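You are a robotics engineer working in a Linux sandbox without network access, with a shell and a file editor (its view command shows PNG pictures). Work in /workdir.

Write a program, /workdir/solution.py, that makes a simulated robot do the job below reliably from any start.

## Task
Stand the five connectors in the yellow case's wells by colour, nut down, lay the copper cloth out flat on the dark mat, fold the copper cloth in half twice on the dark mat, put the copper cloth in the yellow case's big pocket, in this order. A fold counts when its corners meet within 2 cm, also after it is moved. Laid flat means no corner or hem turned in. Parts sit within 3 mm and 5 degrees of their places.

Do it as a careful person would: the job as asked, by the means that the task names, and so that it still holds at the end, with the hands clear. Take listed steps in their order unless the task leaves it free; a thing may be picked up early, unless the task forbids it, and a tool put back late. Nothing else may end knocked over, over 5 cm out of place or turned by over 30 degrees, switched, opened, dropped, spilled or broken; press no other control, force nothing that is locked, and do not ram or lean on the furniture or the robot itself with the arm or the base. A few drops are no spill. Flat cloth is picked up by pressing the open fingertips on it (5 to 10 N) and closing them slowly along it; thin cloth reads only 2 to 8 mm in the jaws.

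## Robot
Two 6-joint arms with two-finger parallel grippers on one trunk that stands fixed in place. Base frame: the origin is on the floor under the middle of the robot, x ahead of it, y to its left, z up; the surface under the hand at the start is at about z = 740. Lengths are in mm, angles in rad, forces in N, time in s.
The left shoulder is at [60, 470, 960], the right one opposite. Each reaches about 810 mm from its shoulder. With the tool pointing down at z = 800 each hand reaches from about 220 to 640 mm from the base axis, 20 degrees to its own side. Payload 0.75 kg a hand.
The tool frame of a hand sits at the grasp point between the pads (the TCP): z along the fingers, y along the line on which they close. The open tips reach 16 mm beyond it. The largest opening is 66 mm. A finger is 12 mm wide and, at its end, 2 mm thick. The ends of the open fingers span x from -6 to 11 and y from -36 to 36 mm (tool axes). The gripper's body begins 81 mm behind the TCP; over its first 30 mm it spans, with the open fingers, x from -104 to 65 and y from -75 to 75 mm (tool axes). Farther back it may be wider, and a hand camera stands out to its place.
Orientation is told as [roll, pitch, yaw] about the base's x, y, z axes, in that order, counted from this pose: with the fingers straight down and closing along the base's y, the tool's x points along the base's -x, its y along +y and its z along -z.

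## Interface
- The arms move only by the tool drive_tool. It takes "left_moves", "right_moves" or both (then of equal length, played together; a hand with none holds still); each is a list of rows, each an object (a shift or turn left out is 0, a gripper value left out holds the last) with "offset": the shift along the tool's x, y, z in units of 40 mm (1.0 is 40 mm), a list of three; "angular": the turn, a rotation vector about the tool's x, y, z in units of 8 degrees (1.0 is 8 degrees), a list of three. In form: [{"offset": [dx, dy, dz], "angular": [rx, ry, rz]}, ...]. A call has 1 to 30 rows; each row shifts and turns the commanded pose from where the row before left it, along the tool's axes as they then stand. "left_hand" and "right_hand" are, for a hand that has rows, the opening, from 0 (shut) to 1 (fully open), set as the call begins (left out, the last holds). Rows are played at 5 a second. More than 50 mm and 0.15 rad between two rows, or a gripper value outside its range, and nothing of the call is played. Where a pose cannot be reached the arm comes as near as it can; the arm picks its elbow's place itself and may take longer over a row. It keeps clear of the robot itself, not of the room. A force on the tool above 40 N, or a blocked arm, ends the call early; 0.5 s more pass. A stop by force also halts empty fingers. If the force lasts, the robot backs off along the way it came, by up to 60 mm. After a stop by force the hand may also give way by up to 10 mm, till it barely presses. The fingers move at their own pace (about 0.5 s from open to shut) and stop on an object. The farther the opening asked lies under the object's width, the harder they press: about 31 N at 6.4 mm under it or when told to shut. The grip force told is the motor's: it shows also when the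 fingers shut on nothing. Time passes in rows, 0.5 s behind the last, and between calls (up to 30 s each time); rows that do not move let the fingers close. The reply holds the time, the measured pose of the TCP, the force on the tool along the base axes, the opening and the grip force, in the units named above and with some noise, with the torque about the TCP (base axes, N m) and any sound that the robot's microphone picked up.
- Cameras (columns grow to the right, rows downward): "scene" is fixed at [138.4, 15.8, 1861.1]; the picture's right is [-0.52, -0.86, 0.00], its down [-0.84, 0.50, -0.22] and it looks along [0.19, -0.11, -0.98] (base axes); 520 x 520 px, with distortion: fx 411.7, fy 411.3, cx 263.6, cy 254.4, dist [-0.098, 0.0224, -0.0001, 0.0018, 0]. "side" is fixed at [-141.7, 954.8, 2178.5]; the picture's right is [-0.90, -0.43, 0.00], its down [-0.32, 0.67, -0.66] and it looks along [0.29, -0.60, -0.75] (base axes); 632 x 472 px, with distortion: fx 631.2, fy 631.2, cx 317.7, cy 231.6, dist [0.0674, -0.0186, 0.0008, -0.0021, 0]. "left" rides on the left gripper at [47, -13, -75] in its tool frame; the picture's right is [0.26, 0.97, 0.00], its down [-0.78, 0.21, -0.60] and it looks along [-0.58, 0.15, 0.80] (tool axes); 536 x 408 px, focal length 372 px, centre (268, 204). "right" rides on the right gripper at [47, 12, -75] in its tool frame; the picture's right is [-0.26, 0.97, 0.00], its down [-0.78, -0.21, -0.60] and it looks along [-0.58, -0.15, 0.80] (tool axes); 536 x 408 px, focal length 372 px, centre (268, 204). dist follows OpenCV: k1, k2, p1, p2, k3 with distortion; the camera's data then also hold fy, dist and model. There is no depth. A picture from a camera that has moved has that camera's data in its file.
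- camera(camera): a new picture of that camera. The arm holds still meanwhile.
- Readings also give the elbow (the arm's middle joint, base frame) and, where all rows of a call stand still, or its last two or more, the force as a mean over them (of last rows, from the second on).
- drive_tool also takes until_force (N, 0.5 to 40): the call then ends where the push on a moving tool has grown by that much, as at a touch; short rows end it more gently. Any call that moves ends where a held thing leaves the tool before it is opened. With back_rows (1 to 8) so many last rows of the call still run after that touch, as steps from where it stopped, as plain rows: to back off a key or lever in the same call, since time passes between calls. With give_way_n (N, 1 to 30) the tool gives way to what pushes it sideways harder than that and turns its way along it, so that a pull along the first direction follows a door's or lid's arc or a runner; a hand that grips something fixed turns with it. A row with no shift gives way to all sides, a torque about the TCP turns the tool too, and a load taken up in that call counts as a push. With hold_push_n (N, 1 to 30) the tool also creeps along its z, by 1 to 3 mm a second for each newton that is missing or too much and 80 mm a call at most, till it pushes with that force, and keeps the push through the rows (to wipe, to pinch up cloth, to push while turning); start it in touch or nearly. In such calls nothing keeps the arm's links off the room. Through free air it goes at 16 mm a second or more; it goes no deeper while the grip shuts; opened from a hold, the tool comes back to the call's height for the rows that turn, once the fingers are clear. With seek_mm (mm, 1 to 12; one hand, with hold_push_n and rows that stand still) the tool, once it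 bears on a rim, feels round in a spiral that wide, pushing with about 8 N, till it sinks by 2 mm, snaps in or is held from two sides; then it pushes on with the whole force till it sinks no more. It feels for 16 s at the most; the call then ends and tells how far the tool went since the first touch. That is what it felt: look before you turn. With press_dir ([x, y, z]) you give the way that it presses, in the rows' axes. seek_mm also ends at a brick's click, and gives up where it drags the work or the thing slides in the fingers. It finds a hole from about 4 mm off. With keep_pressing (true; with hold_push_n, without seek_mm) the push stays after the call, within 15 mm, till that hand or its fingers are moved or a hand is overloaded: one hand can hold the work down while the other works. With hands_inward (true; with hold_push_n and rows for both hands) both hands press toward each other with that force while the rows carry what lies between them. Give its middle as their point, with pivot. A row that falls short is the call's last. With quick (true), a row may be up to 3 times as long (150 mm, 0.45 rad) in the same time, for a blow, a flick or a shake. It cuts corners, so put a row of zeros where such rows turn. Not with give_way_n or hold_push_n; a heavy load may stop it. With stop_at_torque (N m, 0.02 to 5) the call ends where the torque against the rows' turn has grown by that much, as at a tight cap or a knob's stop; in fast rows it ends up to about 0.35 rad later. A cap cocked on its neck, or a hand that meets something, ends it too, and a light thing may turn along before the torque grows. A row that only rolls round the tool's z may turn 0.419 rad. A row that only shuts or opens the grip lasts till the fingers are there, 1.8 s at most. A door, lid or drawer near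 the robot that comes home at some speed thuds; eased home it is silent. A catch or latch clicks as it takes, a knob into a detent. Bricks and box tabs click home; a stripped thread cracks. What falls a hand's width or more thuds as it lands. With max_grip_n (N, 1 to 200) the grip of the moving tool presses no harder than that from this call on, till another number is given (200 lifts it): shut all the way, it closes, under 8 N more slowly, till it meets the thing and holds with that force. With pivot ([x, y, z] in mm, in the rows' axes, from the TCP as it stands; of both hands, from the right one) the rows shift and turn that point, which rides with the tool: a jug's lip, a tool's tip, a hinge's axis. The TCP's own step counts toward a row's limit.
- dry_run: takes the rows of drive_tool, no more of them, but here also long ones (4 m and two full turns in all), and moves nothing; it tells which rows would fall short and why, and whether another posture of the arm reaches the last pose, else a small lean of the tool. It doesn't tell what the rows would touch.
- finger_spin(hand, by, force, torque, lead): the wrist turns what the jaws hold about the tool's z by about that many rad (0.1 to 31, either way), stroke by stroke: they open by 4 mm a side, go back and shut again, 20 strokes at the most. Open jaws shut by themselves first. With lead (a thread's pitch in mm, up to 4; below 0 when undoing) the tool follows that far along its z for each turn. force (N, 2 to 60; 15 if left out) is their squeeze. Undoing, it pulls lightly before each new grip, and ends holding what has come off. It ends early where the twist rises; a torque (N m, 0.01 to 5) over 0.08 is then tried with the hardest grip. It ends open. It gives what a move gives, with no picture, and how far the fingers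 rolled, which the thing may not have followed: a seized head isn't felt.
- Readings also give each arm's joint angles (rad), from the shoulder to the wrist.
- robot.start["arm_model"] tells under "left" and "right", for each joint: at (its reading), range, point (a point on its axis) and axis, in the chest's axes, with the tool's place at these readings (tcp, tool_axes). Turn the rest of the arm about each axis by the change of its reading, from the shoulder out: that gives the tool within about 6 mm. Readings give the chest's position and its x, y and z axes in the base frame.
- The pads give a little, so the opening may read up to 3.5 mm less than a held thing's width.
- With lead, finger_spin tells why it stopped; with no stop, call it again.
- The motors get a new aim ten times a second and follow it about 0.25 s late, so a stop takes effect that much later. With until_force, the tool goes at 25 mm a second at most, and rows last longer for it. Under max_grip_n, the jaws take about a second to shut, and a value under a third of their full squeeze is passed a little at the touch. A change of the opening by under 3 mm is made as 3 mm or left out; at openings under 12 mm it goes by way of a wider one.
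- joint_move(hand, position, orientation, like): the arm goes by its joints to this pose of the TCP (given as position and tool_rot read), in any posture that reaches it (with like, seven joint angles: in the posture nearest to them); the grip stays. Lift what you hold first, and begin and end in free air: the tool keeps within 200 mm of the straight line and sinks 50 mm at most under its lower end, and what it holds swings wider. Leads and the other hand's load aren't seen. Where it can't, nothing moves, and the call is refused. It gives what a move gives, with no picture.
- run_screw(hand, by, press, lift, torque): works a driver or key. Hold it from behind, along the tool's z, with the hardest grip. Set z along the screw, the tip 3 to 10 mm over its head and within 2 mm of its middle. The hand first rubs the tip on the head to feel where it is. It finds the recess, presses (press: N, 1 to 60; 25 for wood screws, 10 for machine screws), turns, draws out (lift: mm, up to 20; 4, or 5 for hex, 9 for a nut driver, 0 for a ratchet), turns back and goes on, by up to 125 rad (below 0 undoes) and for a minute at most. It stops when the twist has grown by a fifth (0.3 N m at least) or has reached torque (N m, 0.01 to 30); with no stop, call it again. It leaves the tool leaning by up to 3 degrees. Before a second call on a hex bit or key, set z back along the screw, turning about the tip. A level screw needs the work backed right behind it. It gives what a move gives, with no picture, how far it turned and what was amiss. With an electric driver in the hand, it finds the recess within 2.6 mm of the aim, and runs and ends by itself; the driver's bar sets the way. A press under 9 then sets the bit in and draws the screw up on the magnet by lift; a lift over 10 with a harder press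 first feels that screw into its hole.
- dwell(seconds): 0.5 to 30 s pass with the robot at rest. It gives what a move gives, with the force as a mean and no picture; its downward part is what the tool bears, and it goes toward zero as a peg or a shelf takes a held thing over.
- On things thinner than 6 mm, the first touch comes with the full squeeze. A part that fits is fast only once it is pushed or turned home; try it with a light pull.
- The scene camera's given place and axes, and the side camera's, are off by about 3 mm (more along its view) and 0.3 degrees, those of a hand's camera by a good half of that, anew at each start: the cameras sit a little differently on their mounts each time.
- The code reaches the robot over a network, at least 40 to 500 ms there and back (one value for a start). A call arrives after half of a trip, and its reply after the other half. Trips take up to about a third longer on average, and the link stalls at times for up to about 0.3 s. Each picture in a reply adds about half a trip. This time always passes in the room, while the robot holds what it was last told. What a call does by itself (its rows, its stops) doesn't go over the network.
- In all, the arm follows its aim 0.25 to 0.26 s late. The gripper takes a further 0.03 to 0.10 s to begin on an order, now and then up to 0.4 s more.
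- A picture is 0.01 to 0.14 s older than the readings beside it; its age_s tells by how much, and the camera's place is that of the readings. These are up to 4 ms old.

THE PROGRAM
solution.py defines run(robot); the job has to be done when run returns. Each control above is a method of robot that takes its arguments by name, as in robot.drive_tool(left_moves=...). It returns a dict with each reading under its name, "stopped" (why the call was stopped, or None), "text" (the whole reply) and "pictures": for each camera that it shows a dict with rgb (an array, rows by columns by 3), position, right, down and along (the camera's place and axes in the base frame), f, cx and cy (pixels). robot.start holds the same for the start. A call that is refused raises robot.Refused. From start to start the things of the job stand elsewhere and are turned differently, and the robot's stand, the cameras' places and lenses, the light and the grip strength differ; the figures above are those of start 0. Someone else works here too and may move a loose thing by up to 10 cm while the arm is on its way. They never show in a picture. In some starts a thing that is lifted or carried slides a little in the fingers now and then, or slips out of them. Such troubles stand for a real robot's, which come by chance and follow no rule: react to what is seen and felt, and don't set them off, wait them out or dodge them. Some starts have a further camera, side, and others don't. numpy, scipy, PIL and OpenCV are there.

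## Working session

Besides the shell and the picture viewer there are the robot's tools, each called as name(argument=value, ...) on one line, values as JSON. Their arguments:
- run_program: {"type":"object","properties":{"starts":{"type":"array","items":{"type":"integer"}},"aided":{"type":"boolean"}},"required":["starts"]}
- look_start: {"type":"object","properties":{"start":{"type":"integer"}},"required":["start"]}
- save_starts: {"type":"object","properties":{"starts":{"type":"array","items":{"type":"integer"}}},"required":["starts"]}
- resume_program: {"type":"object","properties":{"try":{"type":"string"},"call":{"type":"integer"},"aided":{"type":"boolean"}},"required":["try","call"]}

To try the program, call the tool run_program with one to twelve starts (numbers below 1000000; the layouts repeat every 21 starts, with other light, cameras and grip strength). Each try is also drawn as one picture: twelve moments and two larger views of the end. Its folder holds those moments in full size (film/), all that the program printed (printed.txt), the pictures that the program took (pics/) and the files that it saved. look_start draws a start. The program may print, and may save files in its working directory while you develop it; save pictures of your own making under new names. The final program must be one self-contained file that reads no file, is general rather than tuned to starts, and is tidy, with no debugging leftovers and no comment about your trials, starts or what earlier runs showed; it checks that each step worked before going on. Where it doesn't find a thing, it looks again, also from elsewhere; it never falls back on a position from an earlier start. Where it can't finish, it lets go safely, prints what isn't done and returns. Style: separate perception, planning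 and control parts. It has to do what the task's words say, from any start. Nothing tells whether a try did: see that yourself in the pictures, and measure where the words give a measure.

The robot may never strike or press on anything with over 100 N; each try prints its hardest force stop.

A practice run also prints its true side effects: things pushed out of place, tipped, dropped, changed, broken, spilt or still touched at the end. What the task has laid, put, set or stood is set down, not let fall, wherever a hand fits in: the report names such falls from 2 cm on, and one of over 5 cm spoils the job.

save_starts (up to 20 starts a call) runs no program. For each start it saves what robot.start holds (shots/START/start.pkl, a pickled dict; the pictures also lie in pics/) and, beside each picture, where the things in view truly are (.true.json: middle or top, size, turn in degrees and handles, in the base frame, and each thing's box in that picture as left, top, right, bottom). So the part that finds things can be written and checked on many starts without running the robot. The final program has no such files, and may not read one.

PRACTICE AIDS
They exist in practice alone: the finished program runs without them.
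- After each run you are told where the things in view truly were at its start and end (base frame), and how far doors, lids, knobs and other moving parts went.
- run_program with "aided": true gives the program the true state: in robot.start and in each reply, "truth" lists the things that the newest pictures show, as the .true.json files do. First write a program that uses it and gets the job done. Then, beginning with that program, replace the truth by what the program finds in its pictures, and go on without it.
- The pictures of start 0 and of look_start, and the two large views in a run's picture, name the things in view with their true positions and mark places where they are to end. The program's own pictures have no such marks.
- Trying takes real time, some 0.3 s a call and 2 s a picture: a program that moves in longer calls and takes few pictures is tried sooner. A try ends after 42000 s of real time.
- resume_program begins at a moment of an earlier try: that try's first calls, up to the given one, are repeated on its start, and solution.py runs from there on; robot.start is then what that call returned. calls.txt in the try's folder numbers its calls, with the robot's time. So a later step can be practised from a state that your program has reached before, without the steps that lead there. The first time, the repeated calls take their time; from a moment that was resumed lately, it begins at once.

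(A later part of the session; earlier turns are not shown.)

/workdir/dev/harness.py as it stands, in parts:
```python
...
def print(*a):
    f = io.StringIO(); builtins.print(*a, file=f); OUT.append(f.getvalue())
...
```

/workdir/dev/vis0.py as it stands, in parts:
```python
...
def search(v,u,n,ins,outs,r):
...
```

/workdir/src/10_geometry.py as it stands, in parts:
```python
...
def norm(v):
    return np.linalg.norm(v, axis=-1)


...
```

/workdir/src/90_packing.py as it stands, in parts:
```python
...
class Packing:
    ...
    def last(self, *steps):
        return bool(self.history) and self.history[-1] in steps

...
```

```bash
cd /workdir/dev; cat t89.py; python3 t89.py 2>&1 | cut -c1-230
```

```text
import glob,re,json,numpy as np
I=lambda a:'('+','.join('%3d'%x for x in np.rint(a))+')'
for d in sorted(glob.glob('/workdir/runs/05[89]_*')+glob.glob('/workdir/runs/06[0-4]_*')):
    try: L=[l for l in open(d+'/log.txt') if 'text:' not in l]
    except: continue
    ev=[]
    for i,l in enumerate(L):
        m=re.search(r'SHAPE (\S+) true (\S+)',l)
        if m:
            f=re.search(r'frame (\S+)',L[i+1]) if i+1<len(L) else None
            ev.append(('S',np.array(json.loads(m[2]),float),f and np.array(json.loads(f[1]),float)))
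        m=re.match(r'\[\d+\] ([A-Z_]+) t=',l)
        if m and m[1] in('HALVE','QUARTER','SQUARE_UP','STOW','OPEN_OUT','FETCH','DRAW_TOP','LAY_AGAIN','SMOOTH'): ev.append((m[1],))
    for i,e in enumerate(ev):
        if e[0]=='HALVE' and i+1<len(ev) and ev[i+1][0]=='S' and ev[i-1][0]=='S' and ev[i-1][2] is not None:
            c,F=ev[i-1][1:]; s=ev[i+1][1]
            if not c.any() or not s.any(): continue
            o=[int(np.linalg.norm(c[:,:2]-f,axis=1).argmin()) for f in F]; D=np.array([(-1,-1),(1,-1),(1,1),(-1,1)])/2**.5
            sh=[(F[k]-c[o[k],:2])@D[k] for k in range(4)]; base=np.sort(sh)[:2].mean()
            t=' '.join('%s%s s%2d z%2d'%(n,'K' if o[k]%2 else ' ',sh[k]-base,c[o[k],2]-743) for k,n in enumerate('NR FR FL NL'.split()))
            s=s[o]; t+=' |R'+I(s[0]-s[1])+' L'+I(s[3]-s[2])
            for j in (i+5,i+3):
                if j<len(ev) and ev[i+2][0]=='QUARTER' and ev[j][0]=='S' and ev[j-1][0] in('QUARTER','SQUARE_UP') and ev[j][1].any():
                    p=ev[j][1][o]; m=np.median(p,0); t+=' |'+' '.join(I((p[k]-m)[:2]) for k in range(3))+I(p[3]-(m[0],m[1],743))+' %d'%np.linalg.norm(p[:,None]-p,axis=-1).max(); break
            print(d[-12:].replace('_start',':').lstrip('s/')[-7:],t)
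058:60 NRK s 3 z15 FR  s 6 z 5 FLK s 4 z 0 NL  s-3 z 0 |R(  4, -6, 15) L( -4, -6,  0) |(  5,-160) (  0,-156) (  0,166)( -6,156,  3) 326
058:61 NRK s 6 z 5 FR  s15 z 2 FLK s 9 z 0 NL  s-6 z 1 |R( -3, -7,  4) L(-41, -7,  0)
058:62 NR  s 0 z 0 FRK s 2 z 0 FL  s 3 z 1 NLK s 0 z 1 |R(-13,  3,  0) L( -3,  5,  4) |( -6, -8) ( -1, -6) (  1,  6)(  6, 12,  7) 24
058:63 NRK s 2 z11 FR  s 5 z 0 FLK s14 z 0 NL  s-2 z 0 |R( -2,  0, 12) L( -4, -3,  2) |(-44, 10) (108,-106) ( 44,-10)(-44, 80,  0) 240
058:64 NRK s12 z 1 FR  s16 z 0 FLK s 4 z 0 NL  s-4 z 0 |R(-316, 11,  1) L(-288, 21,  0)
058:64 NR  s 4 z 0 FRK s13 z 7 FL  s 6 z 3 NLK s-4 z 9 |R( -3, -3,  1) L(  2, -7, 11) |(-12,-15) (  2, -1) ( -2,  1)( 13,  6, 13) 34
058:65 NRK s 4 z13 FR  s 0 z 0 FLK s11 z 0 NL  s 0 z 7 |R(  3,  3, 14) L( -3, -1,  1) |( -8, -6) ( -8,  6) (  8, -6)( 12, 12, 26) 37
058:66 NRK s 4 z 0 FR  s16 z 1 FLK s 7 z 0 NL  s-4 z 1 |R(-12, -5,  0) L(-31,-14, -9)
058:67 NRK s 1 z11 FR  s12 z14 FLK s 4 z 0 NL  s-1 z 9 |R(  1,  5, 12) L( -8,  1,  6) |(  0, -2) (  2,  0) ( -4,  0)(  0,  5, 11) 13
058:68 NR  s 5 z 8 FRK s10 z 0 FL  s-2 z 3 NLK s 2 z 0 |R( -4,  0,  0) L( -3, -3,  0) |(  2,  6) ( -4, -4) ( -1,  4)(  1,-10,  5) 16
058:69 NRK s 7 z13 FR  s-2 z 0 FLK s12 z15 NL  s 2 z 4 |R(  4,  2, 14) L( -2, -3, 12) |(  6,-156) (  0,-160) (  0,160)( -2,156,  9) 320
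058:70 NRK s 6 z 1 FR  s18 z 0 FLK s 8 z12 NL  s-6 z 0 |R( -7,  0,  2) L( -6,  2,  1) |(  0,-150) (  4,-156) (  0,151)( -8,150,  0) 307
059:72 NR  s 5 z 0 FRK s 7 z 7 FL  s 1 z 5 NLK s-1 z 7 |R( -4, -6,  0) L( -7, -8,  6) |( 20, -2) ( 16,  4) (-16,  2)(-20, -4, 22) 46
059:73 NR  s 0 z11 FRK s 4 z 7 FL  s11 z16 NLK s 0 z 2 |R(  0, -4, 10) L( -3, -3,  8) |(-33, 14) ( 19,-18) ( 34,-12)(-19, 12,  9) 71
059:74 NRK s 6 z15 FR  s 1 z 0 FLK s10 z 0 NL  s-1 z 0 |R(  4, -2, 15) L( -9, -2, -1) |(-24,  6) ( 10,-22) ( 34, 48)(-10, -6, 21) 73
059:75 NRK s 3 z 8 FR  s 1 z 5 FLK s 6 z 4 NL  s-1 z 0 |R(  6, -8,  9) L(-40,-14,  0)
059:76 NR  s 0 z 0 FRK s 4 z12 FL  s 0 z 3 NLK s 0 z 1 |R( -5, -2,  0) L( -6, -1,  0) |( 13, 20) (  3, 10) ( -3,-10)( -4,-14,  4) 37
059:77 NR  s 2 z 4 FRK s 5 z 0 FL  s 0 z 0 NLK s 0 z 7 |R( -4, -6,  5) L( -3, -6,  8) |(  0, -4) (  0,  0) (  0,  4)( 10,  0, 16) 19
059:77 NRK s16 z 9 FR  s 6 z 0 FLK s-2 z 0 NL  s 2 z13 |R(  5, 12, 12) L( -2, -1, 10) |( 10,-14) (-12, -4) ( -2,  6)(  2,  4, 17) 26
059:79 NR  s 4 z12 FRK s 0 z 8 FL  s 0 z 9 NLK s11 z 0 |R( -6, -4,  1) L( -6,-10,  0) |(-46,  6) ( 10,-32) ( 18, -6)(-10,  8,  3) 67
059:80 NR  s 9 z 0 FRK s 2 z 0 FL  s 2 z 3 NLK s-2 z 4 |R( -1, -3,  1) L( -4, -4,  7) |(  5,-14) ( -4, -4) ( -2,  4)(  2,  5, 23) 22
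059:80 NRK s 4 z10 FR  s 6 z 5 FLK s 0 z 0 NL  s 0 z 0 |R(  2,  1, 11) L( -3, -3,  0)
059:81 NRK s10 z10 FR  s 2 z 0 FLK s 0 z 0 NL  s 0 z 0 |R(  7, 10,  7) L( -2,  0,  1) |( 12,-140) ( -3,-152) ( -6,148)(  3,140,  6) 300
059:82 NR  s 5 z 0 FRK s 6 z 0 FL  s-1 z 0 NLK s 1 z15 |R( -4,  1,  2) L(  1, -5, 13) |(  4, -2) ( -4,  2) ( -2,  2)(  2,-12, 24) 28
059:83 NR  s 2 z 9 FRK s 6 z 9 FL  s-2 z 2 NLK s 4 z 0 |R( -3, -6,  4) L( -4, -8,  0) |(  1, -1) (  0,  2) (  0,  1)( -4, -7,  4) 10
060:84 NR  s 0 z 6 FRK s 6 z 0 FL  s 0 z 0 NLK s 9 z 0 |R( -8, -6,  3) L( -2,-11, -1) |(-20, -1) (-14,  1) ( 14,  1)( 20, -2,  6) 39
060:85 NR  s 0 z 3 FRK s 9 z12 FL  s 2 z 5 NLK s 0 z 8 |R( -2, -8,  6) L(  5, -8, 13) |( -4, -4) (  2,  2) ( -2,  3)( 10, -2, 14) 20
060:86 NR  s 3 z 0 FRK s18 z25 FL  s-3 z 4 NLK s 8 z 0 |R( -3,  1,  2) L( -4,  0,  0) |( -6, -3) (  4,  5) ( -4,  3)(  4,-11,  5) 16
060:87 NRK s-1 z 0 FR  s10 z10 FLK s 6 z 0 NL  s 1 z 6 |R( -5,  2,  0) L( -3,  2,  2) |( -5, -9) ( -3,  0) (  5,  3)(  3,  0,  8) 17
060:89 NR  s 1 z 2 FRK s 4 z 0 FL  s-1 z 2 NLK s 1 z 0 |R( -5, -4,  3) L( -4, -6,  0) |( -4, -2) ( -6,  2) (  6, 10)(  4,-10,  5) 20
060:90 NR  s-1 z 8 FRK s 1 z 0 FL  s 3 z 3 NLK s 2 z 9 |R( -3, -4,  3) L( -2, -6,  6) |( -6, -6) (  2,  4) ( -2,  2)(  4, -2, 14) 17
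060:92 NR  s 0 z 9 FRK s10 z 6 FL  s 6 z 5 NLK s 0 z11 |R( -7, -5,  1) L( -2, -5, 13) |( -4, -4) ( -7,  2) (  4,  0)( 11,  0, 13) 20
060:93 NR  s 1 z 0 FRK s 4 z 0 FL  s 0 z 1 NLK s 0 z 7 |R( -5, -4,  1) L( -3, -6,  9) |(-15,-12) (-12, -4) ( 15,  6)( 12,  4, 13) 35
060:94 NR  s 0 z 4 FRK s16 z 0 FL  s 0 z 2 NLK s 3 z 6 |R( -7,  3,  1) L( -3, -2,  5) |(-10, -7) ( -6,  0) (  6,  5)(  6,  0, 14) 22
060:95 NR  s 6 z 6 FRK s 7 z 3 FL  s 1 z 0 NLK s-1 z 6 |R( -3,-11,  2) L(-12,-12,  8) |( 22, 22) (-12, -4) (  0,  4)(  0,-36, 11) 63
061:100 NR  s 2 z12 FRK s 1 z 0 FL  s 0 z 0 NLK s 0 z 4 |R( -4, -2, 12) L( -6, -7,  6) |( -6,  0) ( -6,  0) (  6,  6)(  6, -8, 11) 18
061:101 NR  s-2 z 0 FRK s 2 z 0 FL  s 4 z 0 NLK s 5 z10 |R( -2, -4,  2) L(  1, -9, 11) |( -2, -5) ( -4, -2) (  2,  6)(  6,  2, 14) 17
061:102 NR  s 0 z 8 FRK s15 z 4 FL  s 0 z 0 NLK s 7 z16 |R(-20, -1,  8) L(  2,  0, 17) |( 17,  0) ( 23, -4) (-22, 12)(-17,  0, 16) 47
061:103 NR  s-4 z 0 FRK s12 z 0 FL  s 4 z 2 NLK s11 z10 |R(-31,-20,  2) L(  6,-14, 12) |(  9, -4) ( 11,  4) (-18,  8)( -9,-10, 13) 29
061:104 NRK s14 z11 FR  s 5 z 0 FLK s 1 z 0 NL  s-1 z 7 |R(  3, 14, 10) L( -3,  3,  2) |(  6,-28) ( -8, -3) ( -4,  3)(  4,  5,  6) 33
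061:105 NR  s-1 z 0 FRK s 9 z 5 FL  s 3 z 5 NLK s 1 z 9 |R( -3, -3,  3) L( -1, -8, 12) |( -7, -6) (-10,  2) (  7,  4)(  7, -2, 20) 24
061:106 NRK s 2 z 7 FR  s 0 z 7 FLK s25 z 0 NL  s 0 z 0 |R(  1, -3, 12) L(-20, 12,  6) |(-10, -3) ( -8,  3) ( 10, -9)(  8, 10, 11) 24
061:107 NR  s 1 z 0 FRK s 4 z 0 FL  s 4 z 3 NLK s-1 z 3 |R( -5, -2,  0) L( -6, -2,  4) |(  8, -7) (  6, -1) ( -6,  3)( -8,  1,  6) 18
061:96 NR  s-1 z 3 FRK s 3 z 0 FL  s 1 z 5 NLK s11 z 0 |R( -7, -5,  5) L( -2, -7,  0) |(-16,-12) (-10, -5) ( 10,  5)( 16,  7,  4) 37
061:97 NR  s 1 z 0 FRK s 7 z20 FL  s-1 z 3 NLK s 9 z 0 |R( -3, -5,  0) L(  0, -7,  2) |( -4, -6) ( -6, -2) (  4,  4)( 12,  2,  7) 17
061:98 NR  s 4 z 0 FRK s 6 z 0 FL  s-2 z 0 NLK s 2 z 0 |R( -5, -3,  1) L( -3, -7,  1) |( -1,-16) (  7,  0) ( -2,  2)(  1,  0,  2) 19
061:99 NR  s 0 z 2 FRK s 8 z 7 FL  s 5 z 2 NLK s 0 z 8 |R( -3, -5,  1) L( -6, -4,  9) |( -5, -6) ( -4,-10) (  4,  8)(  4,  6, 11) 20
062:108 NRK s-1 z 9 FR  s 1 z 6 FLK s 7 z 0 NL  s 9 z18 |R(  1,  4, 12) L( -1,-10,  8) |(-58, -8) ( 76,-59) ( 34,  8)(-34, 15, 15) 144
062:109 NR  s-2 z 0 FRK s16 z 9 FL  s 4 z 0 NLK s 2 z 9 |R(-23,-15, -7) L(  0,  1, 11) |(-22,  4) (  0, -4) (  0, 10)(  5, -6, 21) 32
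062:110 NR  s 6 z 3 FRK s 7 z10 FL  s-1 z 4 NLK s 1 z 3 |R( -5, -2,  3) L( -2, -3,  3) |( -6, -6) ( -2,  0) (  2,  2)(  2,  0,  5) 12
062:111 NRK s 1 z 0 FR  s 6 z 8 FLK s10 z10 NL  s-1 z 1 |R( -2,  0,  1) L( -4,  0,  3) |( -1, -6) (  2,  6) (  1,  8)( -8,-18,  6) 29
062:112 NR  s 0 z 0 FRK s13 z11 FL  s 4 z 0 NLK s 0 z 0 |R( -4, -1,  4) L( -2, -2,  0) |(-14, -7) ( -6, -5) (  6,  7)( 10,  5,  4) 26
062:113 NRK s12 z16 FR  s-1 z 1 FLK s 5 z 0 NL  s 1 z12 |R( 11, 16, 18) L(-15, 15,  5) |(  7, -9) ( -7, 11) (  7, -2)( -7,  2, 17) 24
062:114 NRK s 0 z 0 FR  s 0 z 0 FLK s 7 z11 NL  s 2 z11 |R( -2,  2,  0) L( -4, -3, 24) |(  0,  0) (  2,  4) (  0,  0)( -4,-30, 13) 36
062:115 NRK s 0 z11 FR  s 0 z 4 FLK s 9 z19 NL  s 2 z12 |R( -3,  3, 13) L( -5, -1, 11) |( -2,  0) ( -2,  6) (  2, -8)(  8,  0, 16) 18
062:116 NR  s 0 z 9 FRK s13 z11 FL  s 0 z 1 NLK s 8 z10 |R(-10,-11,  5) L( -3,-12, 10) |( -2,  2) ( -6, -2) (  2,  6)(  6, -7, 16) 19
062:118 NRK s12 z 4 FR  s-4 z 0 FLK s 4 z 0 NL  s 4 z 1 |R(  2, 13,  9) L( -3,  1,  2) |( -2, -6) ( -2,  2) (  6,  4)(  2, -2,  6) 13
062:119 NRK s 9 z16 FR  s 2 z 0 FLK s14 z 5 NL  s-2 z 4 |R(  2,  6, 17) L(-14, 11, -1) |( -2, -9) (  2, 12) (  4,  6)( -6, -6,  7) 21
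064:120 NRK s 5 z12 FR  s 7 z 0 FLK s10 z 9 NL  s-5 z 0 |R(  3, -1, 11) L( -5, -6,  4) |( -6, -8) ( -2, -2) (  6,  2)(  2,  2,  7) 14
064:125 NR  s-3 z 4 FRK s 5 z 9 FL  s 3 z 0 NLK s 8 z15 |R( -6, -4,  9) L(  0,-13, 17)
064:128 NRK s 1 z 0 FR  s 0 z 0 FLK s11 z11 NL  s 0 z 0 |R( -2,  1,  1) L( -4, -3,  3) |(  2, -2) (  0,  0) ( -4,  1)(  0,  0,  8) 8
064:130 NR  s 2 z 0 FRK s23 z19 FL  s 5 z 1 NLK s-2 z 4 |R( -4,  6,  0) L(  0,  5,  5) |(-14, -7) ( -8, -2) (  8,  2)( 20,  5, 10) 37
```

```bash
cd /workdir/dev; cat harness.py c9.py c7.py c8.py e46.py; ls /workdir/runs | sed 's/_.*//' | uniq -c | tail -22 | tr '\n' ' '
```

```text
# ---- development harness
import pickle, base64, zlib, traceback
np.set_printoptions(suppress=True, precision=2, linewidth=200)
import builtins, io
OUT = []
def print(*a):
    f = io.StringIO(); builtins.print(*a, file=f); OUT.append(f.getvalue())
VIEWS = []; NCALL = [0]; CHECK = {}
_call, _look = Rig.call, Rig.look
def call(self, control, **a):
    r = _call(self, control, **a); NCALL[0] += 1
    if r.get("stopped"): print("  [%d] stopped:" % NCALL[0], r["stopped"])
    odd = [l for l in r.get("text", "").split("\n") if l != "taken" and not any(l.startswith(k) for k in ("clock", "left_", "right_", "chest", "left joints allow", "right joints allow"))]
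    if odd: print("  [%d] text:" % NCALL[0], odd)
    snapshot(); return r
def look(self, camera):
    v = _look(self, camera)
    VIEWS.append(dict(call=NCALL[0], camera=camera, frame=v.frame, tool=v.tool, joints=v.joints, tone=v.tone, gap=getattr(v, 'gap', None), truth=self.readings.get("truth"),
                      poses={h: self.pose(h) for h in HANDS}, gaps={h: self.gap(h) for h in HANDS}))
    return v
Rig.call, Rig.look = call, look
JOB = [None]; FROM = [None]
def snapshot():
    j = JOB[0]
    if j is None: return
    r = j.rig
    CHECK[NCALL[0]] = pickle.dumps(dict(job={k: v for k, v in j.__dict__.items() if isinstance(v, (np.ndarray, int, float, str, bool, tuple, type(None)))},
        rig={k: v for k, v in r.__dict__.items() if k not in ("robot", "arms", "aims")}, errors={h: r.arms[h].errors for h in HANDS}))
def cloth_truth(j):
    for t in j.rig.readings.get("truth") or []:
        if t["name"] == "copper cloth": return t
def tell(j, tag=""):
    t = cloth_truth(j)
    print("[%d] %s" % (NCALL[0], tag), "t=%.0f" % j.rig.readings["clock"], "gaps", j.rig.gap("left"), j.rig.gap("right"),
          t and (np.array(t["own_corners"]).astype(int).tolist(), t["lies_open"], t["top_z"]))
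class _Start:
    def __init__(s, r): s.start = r
def run(robot):
    if STATES:
        sts = [(k, pickle.loads(zlib.decompress(base64.b64decode(v)))) for k, v in STATES.items()]
        key, st = min(sts, key=lambda s: abs(s[1]["rig"]["readings"]["clock"] - robot.start["clock"]) + 50 * np.abs(np.subtract(s[1]["rig"]["readings"]["left_joint angles"], robot.start["left_joint angles"])).sum())
        STATE_CALL = key[1]; FROM[0] = key; print("resumed", key, st["rig"]["readings"]["clock"], robot.start["clock"])
        job = Job(_Start(st["rig"]["readings"])); job.rig.robot = robot; job.rig.fixed_cameras = ['scene']
        job.__dict__.update(st["job"]); job.rig.__dict__.update(st["rig"]); NCALL[0] = STATE_CALL
        for h in HANDS: job.rig.arms[h].errors = st["errors"][h]
    else:
        job = Job(robot)
    JOB[0] = job
    try:
        experiment(job)
    except Exception:
        builtins.print('EXCEPTION')
        print("".join(l for l in traceback.format_exc().splitlines(True) if "^^" not in l and "~~" not in l)[-600:])
    finally:
        pickle.dump(dict(views=VIEWS, check=CHECK), open("log.pkl", "wb"))
        open("log.txt", "w").write("".join(OUT))

def I(a): return str(np.rint(a).astype(int).tolist()).replace(' ','')
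def corners_now(job):
    t=cloth_truth(job)
    return np.array(t['own_corners'],float) if t else None
def CO(job,tag,cam='scene'):
    job.rig.look(cam); c=corners_now(job)
    print('[%d] t=%d'%(NCALL[0],job.rig.readings['clock']),tag,'' if c is None else I(c-(0,0,743))+' sides '+I(norm(c-np.roll(c,-1,0)))+' diag '+I(norm(c[:2]-c[2:])),'gaps',job.rig.gap('left'),job.rig.gap('right'))
    return c
def closeup(sp,hand,tip,turns=(0,)):
    for a in turns:
        arm=sp.arms[hand]; b=arm.bearing(tip.xy); yaw=b+np.clip(wrap(heading(tip.outward)+a-b),-2.1,2.1)
        sp.move([{hand:arm.reaching(tip.xy-22*way(yaw),785,yaw)}],pace=30,rest=1,gaps={hand:FULL_GAP}); sp.rig.look(hand)

def I(a): return str(np.rint(a).astype(int).tolist()).replace(' ','')
def F1(a): return str(np.round(np.asarray(a,float),1).tolist()).replace(' ','')
def _fmt(a):
    if isinstance(a,Tip): return 'Tip(%s,%d,f%.0f)'%(I(a.xy),heading(a.outward)/DEG,a.flaw)
    if isinstance(a,Connector): return a.name
    if isinstance(a,dict): return '{'+' '.join(k[0]+':'+_fmt(v) for k,v in a.items())+'}'
    if isinstance(a,(Shape,list)) or callable(a): return ''
    if isinstance(a,np.ndarray): return I(a)
    return '%.2f'%a if isinstance(a,float) else str(a)
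SUM=[]; LIMIT=[1e9]
class TimeUp(Exception): pass
def _wrap(cls,name,after=None,short=None,before=None):
    f=getattr(cls,name)
    def g(self,*a,**k):
        if short:
            if self.rig.readings['clock']>LIMIT[0]: raise TimeUp
            print('[%d] %s t=%d'%(NCALL[0],name.upper(),self.rig.readings['clock']),*[_fmt(x) for x in a]); SUM.append(short+(a[0].name[0] if a and isinstance(a[0],Connector) else ''))
        if before: before(self,*a,**k)
        try: r=f(self,*a,**k)
        except Setback as e:
            if short and not hasattr(e,'told'): print('   [%d] SETBACK'%NCALL[0],e); SUM.append('!'); e.told=1
            raise
        if after: after(self,r,*a,**k)
        return r
    g.__name__=name
    setattr(cls,name,g)
def corners_now(job):
    t=cloth_truth(job)
    return np.array(t['own_corners'],float) if t else None
def meet(c,strip):
    D=norm(c[:,None]-c[None]); return np.sort(D,1)[:,1].max() if strip else D.max()
def _shape(self,shape):
    t=cloth_truth(self.job); F=shape.frame()
    c=np.array(t['own_corners']) if t else np.zeros((4,3))
    print('[%d] SHAPE %.3f/%s'%(NCALL[0],shape.share,t and t['lies_open']),'true',I(c))
    last=[s for s in ['x']+SUM if s[0] in 'DSLBFWGx'][-1].replace('Dt','Ft')
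    if shape.share>.68 or last[0] in 'FW': print('      frame',I(F),I(side_lengths(F)),[_fmt(d) for d in shape.dents(8)])
    SUM.append('%d'%(100*t['lies_open']) if t else '?')
    if last[0] in 'FW' and t:
        m=meet(c,t['lies_open']>.4); print('      MEET %.0f'%m,'beyond %.0f'%beyond_pocket(shape,self.job.case) if last=='W' else ''); SUM.append('(%.0f)'%m)
def _touch(self,r,poses,gap,push):
    print('   [%d] touch %d'%(NCALL[0],gap),*['%s miss%s at%s yaw %.0f lean %.0f'%(h[0],I((self.rig.pose(h)-p)[:3]),I(self.tips(h)[:2]),p[3]/DEG,norm(p[4:])/DEG) for h,p in poses.items()])
def _shut(self,r,hands,push,*a,**k):
    c=''
    if True:
        for h in hands: self.rig.look(h); c=corners_now(self.job)
    print('   [%d] gaps'%NCALL[0],[self.rig.gap(h) for h in hands],'at',[I(self.tips(h)-(0,0,744))+I(self.rig.pose(h)[4:]/DEG) for h in hands],'' if c is None or len(c)==0 else I(c))
def _take(self,r,*a,**k): print('   took',_fmt(r))
def _loc(self,r,spots,poses): print('   located',*['%s%s rise %.0f'%(h[0],I(r[h].xy-spots[h].xy),r[h].rise) for h in r])
def _hems(self,r,hems,*a,**k): c=corners_now(self.job); print('   [%d] hems'%NCALL[0],*[h[0]+I(r[h].xy-hems[h].xy) for h in r],'' if c is None else I(c))
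def _prerel(self,poses,*a,**k):
    if isinstance(self,Folding):
        self.rig.look('left' if 'left' in poses else 'scene'); c=corners_now(self.job); print('   [%d] low'%NCALL[0],[I(self.tips(h)-(0,0,744)) for h in poses],'' if c is None else I(c))
_slide=Rig.slide
def slide(self,hand,start,finish,push):
    a=self.pose(hand)-start; _slide(self,hand,start,finish,push); print('   [%d] slid'%NCALL[0],hand[0],I(finish[:2]),'miss',I(a[:3]),I((self.pose(hand)-finish)[:3]))
Rig.slide=slide
_wrap(Handling,'locate',_loc); _wrap(Folding,'find_hems',_hems); _wrap(Handling,'release',before=_prerel)
_wrap(Handling,'shape',_shape); _wrap(Handling,'touch_down',_touch); _wrap(Handling,'shut',_shut); _wrap(Handling,'take',_take)
for n,s in (('open_out','O'),('lay_again','A'),('draw_out','D'),('lay_triangle','S'),('lay_by_edge','L'),('smooth','B'),('fetch','G')): _wrap(Spreading,n,short=s)
for n,s in (('halve','F1'),('quarter','F2'),('square_up','FQ'),('stow','W')): _wrap(Folding,n,short=s)

def true_conn(job,c):
    for t in job.rig.readings.get('truth') or []:
        if t['name'].startswith(c.name): return t
def _round(self,r): print('   [%d] loose'%NCALL[0],{k:(I(w[:3,3]),'up' if w[2,2]>.9 else int(heading(-w[:2,2])/DEG),round(float(s),2)) for k,(w,s) in self.loose.items()},'seated',sorted(self.seated))
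def _picked(self,r,c,gap,plan): p=self.rig.pose('right'); print('   [%d] picked'%NCALL[0],I(p[:3]),I(p[3:]/DEG),'gap',self.rig.gap('right'),'held',F1(self.held[:3,3]))
def _aim(self,r,c): print('   [%d] aim held'%NCALL[0],F1(self.held[:3,3]),I(self.held[:2,2]/DEG),'case',F1(self.job.case[:2]),'depth %.0f'%self.depth())
def _line(self,r,c,yaw): print('   [%d] mouth'%NCALL[0],F1((self.rig.pose('right')-r)[:3]),'yaw',int(yaw/DEG))
def _press(self,r): print('   [%d] pressed depth %.1f'%(NCALL[0],self.depth())); SUM.extend(['p']*(not r))
def _carried(self,r,c,goal): print('   [%d] carried, low %.0f'%(NCALL[0],self.lowest(c,self.rig.pose('right'))))
def _seat(self,r,c): t=true_conn(self.job,c); print('   truth',t and (t['centre'],t.get('foot_top_z')),'well',I(self.well(c)))
_wrap(Seating,'look_round',_round); _wrap(Seating,'pick_up',_picked); _wrap(Seating,'aim',_aim); _wrap(Seating,'line_up',_line); _wrap(Seating,'press_home',_press); _wrap(Seating,'carry',_carried)
_wrap(Seating,'seat',_seat,short='s'); _wrap(Seating,'stand_up',short='u'); _wrap(Seating,'set_down',short='d')
_lies=lies_at
def lies_at(view,hem,z):
    r=_lies(view,hem,z); c=corners_now(JOB[0]); print('   [%d] lifted'%NCALL[0],I(moved(view.tool,TIP*UP)-(0,0,744)),'TOP ONLY' if r else 'lower held','' if c is None else I(c)); SUM.extend(['t']*int(r)); return r
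_carry=Handling.carry
def carry(self,stations,**k):
    _carry(self,stations,**k)
    if isinstance(self,Folding) and k.get('rest')==3:
        self.rig.look('scene'); c=corners_now(self.job); print('   [%d] hanging'%NCALL[0],[I(self.tips(h)-(0,0,744)) for h in stations[0]],'' if c is None else I(c))
Handling.carry=carry

_carry2=Handling.carry
def carry(self,stations,**k):
    if isinstance(self,Folding) and SUM[-1] in('FQ','W') and len(stations)>3:
        n=3 if SUM[-1]=='FQ' else len(stations)-2
        _carry2(self,stations[:n],**k); self.rig.look('scene'); c=corners_now(self.job); print('   [%d] towing'%NCALL[0],I(self.tips('right')-(0,0,744)),'' if c is None else I(c)); _carry2(self,stations[n:],**k)
    else: _carry2(self,stations,**k)
ORDER=[[0,1,2,3]]
def _order(self,shape):
    c=corners_now(self.job)
    if c is None: return
    m=c.mean(0); ORDER[0]=[int(np.argmax((c[:,:2]-m[:2])@d)) for d in ((-1,-1),(1,-1),(1,1),(-1,1))]; print('   order',ORDER[0])
_wrap(Folding,'halve',before=_order)
def REL(job):
    c=corners_now(job)
    if c is None: return ''
    c=c[ORDER[0]]; return ' '.join(I(c[k]-c[0]) for k in (1,2,3))+' bottom '+I(c[0])+' 3d %.0f'%meet(c,0)
def _stack(self,r,shape):
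    print('   [%d] STACK %.1f'%(NCALL[0],r),'offset',I(self.stack.offset),'top',I(self.stack.top),REL(self.job)); SUM.append('e%.0f'%r)
_wrap(Folding,'look_at_stack',_stack)
_wrap(Folding,'draw_top',short='Dt')
_bl=bluntness
def bluntness(view,corner,z):
    r=_bl(view,corner,z); c=corners_now(JOB[0]); t=''
    if c is not None:
        k=norm(c[:,:2]-corner.xy).argmin(); d=np.sort(norm(c-c[k]))[1:3]; t='short %.0f z %.0f sides %s'%((corner.xy-c[k,:2])@corner.outward,c[k,2]-743,I(d))
    print('   [%d] BLUNT %.1f'%(NCALL[0],r),I(corner.xy),t); return r
def _fold(self,r,fold,run,tilt): print('   [%d] FOLDGRIP'%NCALL[0],'run %d tilt %.2f'%(run,tilt),'held' if r else 'MISSED',I(fold.xy),REL(self.job)); SUM.append('g%.0f'%self.rig.gap('right') if r else 'm')
_wrap(Folding,'take_fold',_fold)

_strip=Folding.look_at_strip
def look_at_strip(self,shape):
    r=_strip(self,shape); c=corners_now(self.job); SUM.append('e%.0f'%r)
    if c is None: return r
    c=c[ORDER[0]]; print('   [%d] STRIP %.1f'%(NCALL[0],r),'L',I(c[3]-c[2]),'R',I(c[0]-c[1]))
    return meet(c,1) if BY_TRUTH[0] else r
BY_TRUTH=[False]
Folding.look_at_strip=look_at_strip
def _stroked(self,r,hand,way_in,finish):
    self.rig.look(hand); c=corners_now(self.job)
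    if c is None: return
    out=unit(finish[:2]-way_in[-1][:2]); k=norm(c[:,:2]-finish[:2]).argmin()
    print('   [%d] STROKED'%NCALL[0],hand[0],len(way_in),'short %.0f z %.0f diag %.0f other %.0f'%((finish[:2]-c[k,:2])@out-10,c[k,2]-743,norm(c[k]-c[k-2]),norm(c[k-1]-c[k-3])))
_wrap(Spreading,'stroke',_stroked)
def experiment(job):
    LIMIT[0]=640; BY_TRUTH[0]=True
    try:
        job.survey(); print('mat',job.mat,'case',job.case)
        SUM.append('END%d'%Packing(job).run())
    except TimeUp: SUM.append('TIME')
    finally: builtins.print(*SUM,'t%d'%job.rig.readings['clock'])
      1 048       1 049      12 050      12 051       1 052       1 053       1 054      12 055      12 056      12 057      12 058      12 059      12 060      12 061      12 062      12 063      12 064      12 065       1 066       1 067       1 068       1 069 
```

```bash
cd /workdir/dev; cat > t90.py <<'E'
import glob,re,json,numpy as np
I=lambda a:'('+','.join('%3d'%x for x in np.rint(a))+')'
rows=[]
for d in sorted(glob.glob('/workdir/runs/05[89]_*')+glob.glob('/workdir/runs/06[0-4]_*')):
    try: L=[l for l in open(d+'/log.txt') if 'text:' not in l]
    except: continue
    case=None; o=None; step=None; out=None
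    for i,l in enumerate(L):
        m=re.search(r'mat \[(.*?)\] case \[(.*?)\]',l)
        if m: case=np.array(m[2].split(),float)
        m=re.match(r'\[\d+\] ([A-Z_]+) t=',l)
        if m:
            step=m[1]
            if step=='HALVE':
                p=last.mean(0); o=[int(np.argmax((last[:,:2]-p[:2])@dd)) for dd in ((-1,-1),(1,-1),(1,1),(-1,1))]
            if step=='QUARTER': out=[d[14:17]+':'+d.split('start')[1],case]; rows.append(out)
            if step in('FETCH','OPEN_OUT'): out=None
        m=re.search(r'SHAPE (\S+) true (\S+)',l)
        if m: last=np.array(json.loads(m[2]),float)
        k=re.search(r'(hanging|low|towing) .* (\[\[\S+\]\])$',l)
        if out is not None and (m or k):
            c=(last if m else np.array(json.loads(k[2]),float))[o]
            if np.linalg.norm(c[:,None]-c,axis=-1).max()>90: out.append('X'); continue
            out.append((step[0]+step[-1]+('' if m else k[1][0]))+I((c[2]+c[3]-c[0]-c[1])[:2]/2))
for r in sorted(rows,key=lambda r:(round(r[1][0]/50),round(r[1][1]/50))):
    if 'X' not in r[2:4]: print(r[0],I(r[1][:2]),'%3d'%(r[1][2]*57.3),*r[2:])
E
python3 t90.py | cut -c1-220
```

```text
059:77 (434,-429)   0 QRh(  3, 30) QRl( -2,  9) QR( -2,  6) SPh( -5, 22) SPl( -4,  3) SP(  6,  4) SWl(  3, -4) SW(  3, -4)
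059:77 (434,-429)   0 QRh(  0, 26) QRl(  0, 14) QR(  0, 14)
059:80 (433,-427)   0 QRh( 12, 24) QRl(  7, 11) QR(  8, 10) SPh(  4, 15) SPl(  0, 15) SP(  0, 14) SWl(  2, -1) SW(  3, -2)
061:101 (434,-426)   0 QRh( 20, 14) QRl(  5,  7) QR(  7,  8) SWl(  2, -7)
061:98 (433,-430)   0 QRh( -1, 18) QRl( -2, 12) QR( -4, 10) SWl( -2,  2)
058:62 (435,-375)   0 QRl(  8, 17) QR(  7, 16) SWl(  4,  6) SW(  5,  4)
058:64 (439,-376)   0 QRl( 11, 14) QR( 10, 12)
058:69 (431,-375)   0 QRl(  3, 11) QR(  4, 10) SWl(  0,  0) SW(  0, -1)
059:72 (438,-378)   0 QRh( 16, 18) QRl( 20, 14) QR( 20, 12) SPh( 18, 46) SPl(-36,  0) SP(-37, -2) SWl(  2,  0) SW(  2,  0)
059:76 (431,-376)   0 QRh( 21,  0) QRl( 16, 10) QR( 16,  8) SPh(  2, 46) SPl(-16,-28) SP(-12,-27) SWl( -7,-32) SW( -8,-32)
059:82 (431,-379)   0 QRh( -4, 35) QRl(  4,  9) QR(  4,  8) SPh(-10, 25) SPl(  0, -6) SP(  0, -6) SWl( -2,-12) SW( -2,-12)
059:83 (435,-377)   0 QRh( 14,  6) QRl(  6, 18) QR(  7, 18) SPh(  4, 16) SPl( -2, -4) SP( -2, -4)
060:86 (432,-379)   0 QRh( -1, 25) QRl(  0,  8) QR(  0,  4) SPl(  0, -6) SP(  0, -5) SWl( -2, -6) SW( -1, -6)
060:89 (431,-377)   0 QRh( 17, 24) QRl( 12, 10) QR( 12, 10) SPl( 10,  0) SP( 10,  0) SWl( 10, -4) SW( 10, -4)
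060:90 (435,-375)   0 QRh(  0, 40) QRl(  6, 10) QR(  4, 10) SPl(  4,  0) SP(  4,  1) SWl(  4,  1) SW(  4,  0)
060:92 (440,-376)   0 QRh(  6, 20) QRl(  7,  4) QR(  8,  4) SPl( 12,  1) SP( 13,  1) SWl( 15, -6) SW( 15, -6)
060:93 (435,-378)   0 QRh( 36,  9) QRl( 30, 10) QR( 28,  9) SPl( 27, 11) SP( 27, 12) SPl( 26, 14) SP( 26, 14)
061:103 (440,-376)   0 QRh(-18, 31) QRl(-24,  2) QR(-24, -1) SWl(-28, 22)
061:104 (438,-376)   0 QRh( 10, 17) QRl(  0, 20) QR(  2, 20) SWl( -7,-18)
061:105 (436,-379)   0 QRh( 22, 28) QRl( 14,  2) QR( 16,  3)
061:107 (436,-375)   0 QRh( -3, 20) QRl(-14,  8) QR(-14,  6) SWl( -2,  4)
061:99 (437,-376)   0 QRh( 18, 13) QRl(  8, 16) QR(  8, 14) SWl(  2, -6)
062:110 (433,-378)   0 QRh( 28,  7) QRl(  4,  6) QR(  6,  5) SPl(  6,  5) SP(  6,  4) DP( -2,  2) SWl(  0,  2) SW(  0,  1)
062:114 (434,-375)   0 QRh( -4, 14) QRl(  4,  1) QR(  4,  0) SPl( -3,-18) SP( -4,-18) DP( -4, -2) DP(  2, 17)
062:119 (437,-424)   0 QRh( -1, 20) QRl( -4,  4) QR(  0,  4) SPl( -1, -2) SP( -1, -2) DP(  2, 13)
064:120 (437,-380)   0 QRh(  4, 28) QRl(  8,  9) QR(  8,  6)
058:65 (436,-374)   0 QRl( 18,  4) QR( 19,  3) SWl(  6,  2) SW(  6,  0)
059:73 (436,-373)   0 QRh(  4, 14) QRl( 14, 14) QR( 13, 12) X SPl( 14,  1) SP( 14,  2)
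059:74 (436,-373)   0 QRh( -4, 26) QRl(  0,  6) QR(  2,  6) X SPl(  6, 20) SP( 18, 30)
060:84 (434,-375)   0 QRh( 36, 20) QRl( 32, 15) QR( 28, 12) SPl( 33,  0) SP( 33,  0) SPl( 30,-12) SP( 30,-12)
060:85 (439,-373)   0 QRh( 10, 24) QRl(  2, 12) QR(  5,  8) SPl(  5,  1) SP(  5,  2) SWl(  5, -5) SW(  5, -5)
060:94 (434,-374)   0 QRh( 22, 28) QRl( 14, 12) QR( 14,  8) SPl( 14,  6) SP( 14,  6) SWl( 14,  6) SW( 14,  6)
061:102 (435,-327)   0 QRh(-28, 21) QRl(-40,  8) QR(-40,  8)
061:106 (436,-374)   0 QRh( 21, 26) QRl( 18,  2) QR( 18,  0)
061:97 (433,-373)   0 QRh( 14,  2) QRl( 16, 12) QR( 13,  6) SWl(  0, -6)
062:111 (435,-375)   0 QRh(  1, 18) QRl(  1, 10) QR(  0,  8) SPl( -4, -6) SP( -4, -5) DP(  2, 17) DP( 10, 34)
062:113 (439,-374)   0 QRh( -8, 34) QRl(  0,  8) QR(  0,  7) SPl(  0, -2) SP(  0, -1) DP( -2,  9) DP( -6, 20)
062:115 (430,-375)   0 QRh(  9, 22) QRl(  8,  4) QR(  9,  4) SPl(  7, -6) SP(  6, -7)
062:118 (430,-374)   0 QRh(  4, 14) QRl(  4,  8) QR(  7,  4) SPl(  6,  2) SP(  6,  2) SWl(  4,  0) SW(  5,  0)
064:128 (435,-373)   0 QRh( -8,  0) QRl( -1,  8) QR( -2,  6) SPl( -2,  2) SP( -3,  2) SWl( -4, -2) SW( -4, -2)
059:79 (480,-426)   0 QRh(  4,  8) QRl(  6,  2) QR(  4, -1) X X SP( 22, 14)
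061:100 (484,-427)   0 QRh(  6, 30) QRl( 12,  2) QR( 12, -1) SWl( -2, -8)
062:112 (486,-426)   0 QRh( 20, 12) QRl( 18, 14) QR( 18, 13) SPl( 17, 13) SP( 18, 12)
060:87 (487,-424)   0 QRh(  0, 19) QRl( 10, 15) QR( 10, 11) SPl(  8,  6) SP(  8,  6) SWl(  6,  2) SW(  6,  2)
064:130 (487,-378)   0 QRh(  2, 12) QRl( 28, 19) QR( 26, 14) SPl( 24,  8) SP( 25,  8) DP( 12,  4) DP(  8,  6)
061:96 (484,-374)   0 QRh( 32, 16) QRl( 28, 18) QR( 26, 14) SWl(  6, -4)
062:109 (487,-375)   0 QRh( 12, 23) QRl(  7, 19) QR(  6, 18) SPl( 14,  4) SP( 14,  2) DP(  4, 16) DP(  0, 20)
```

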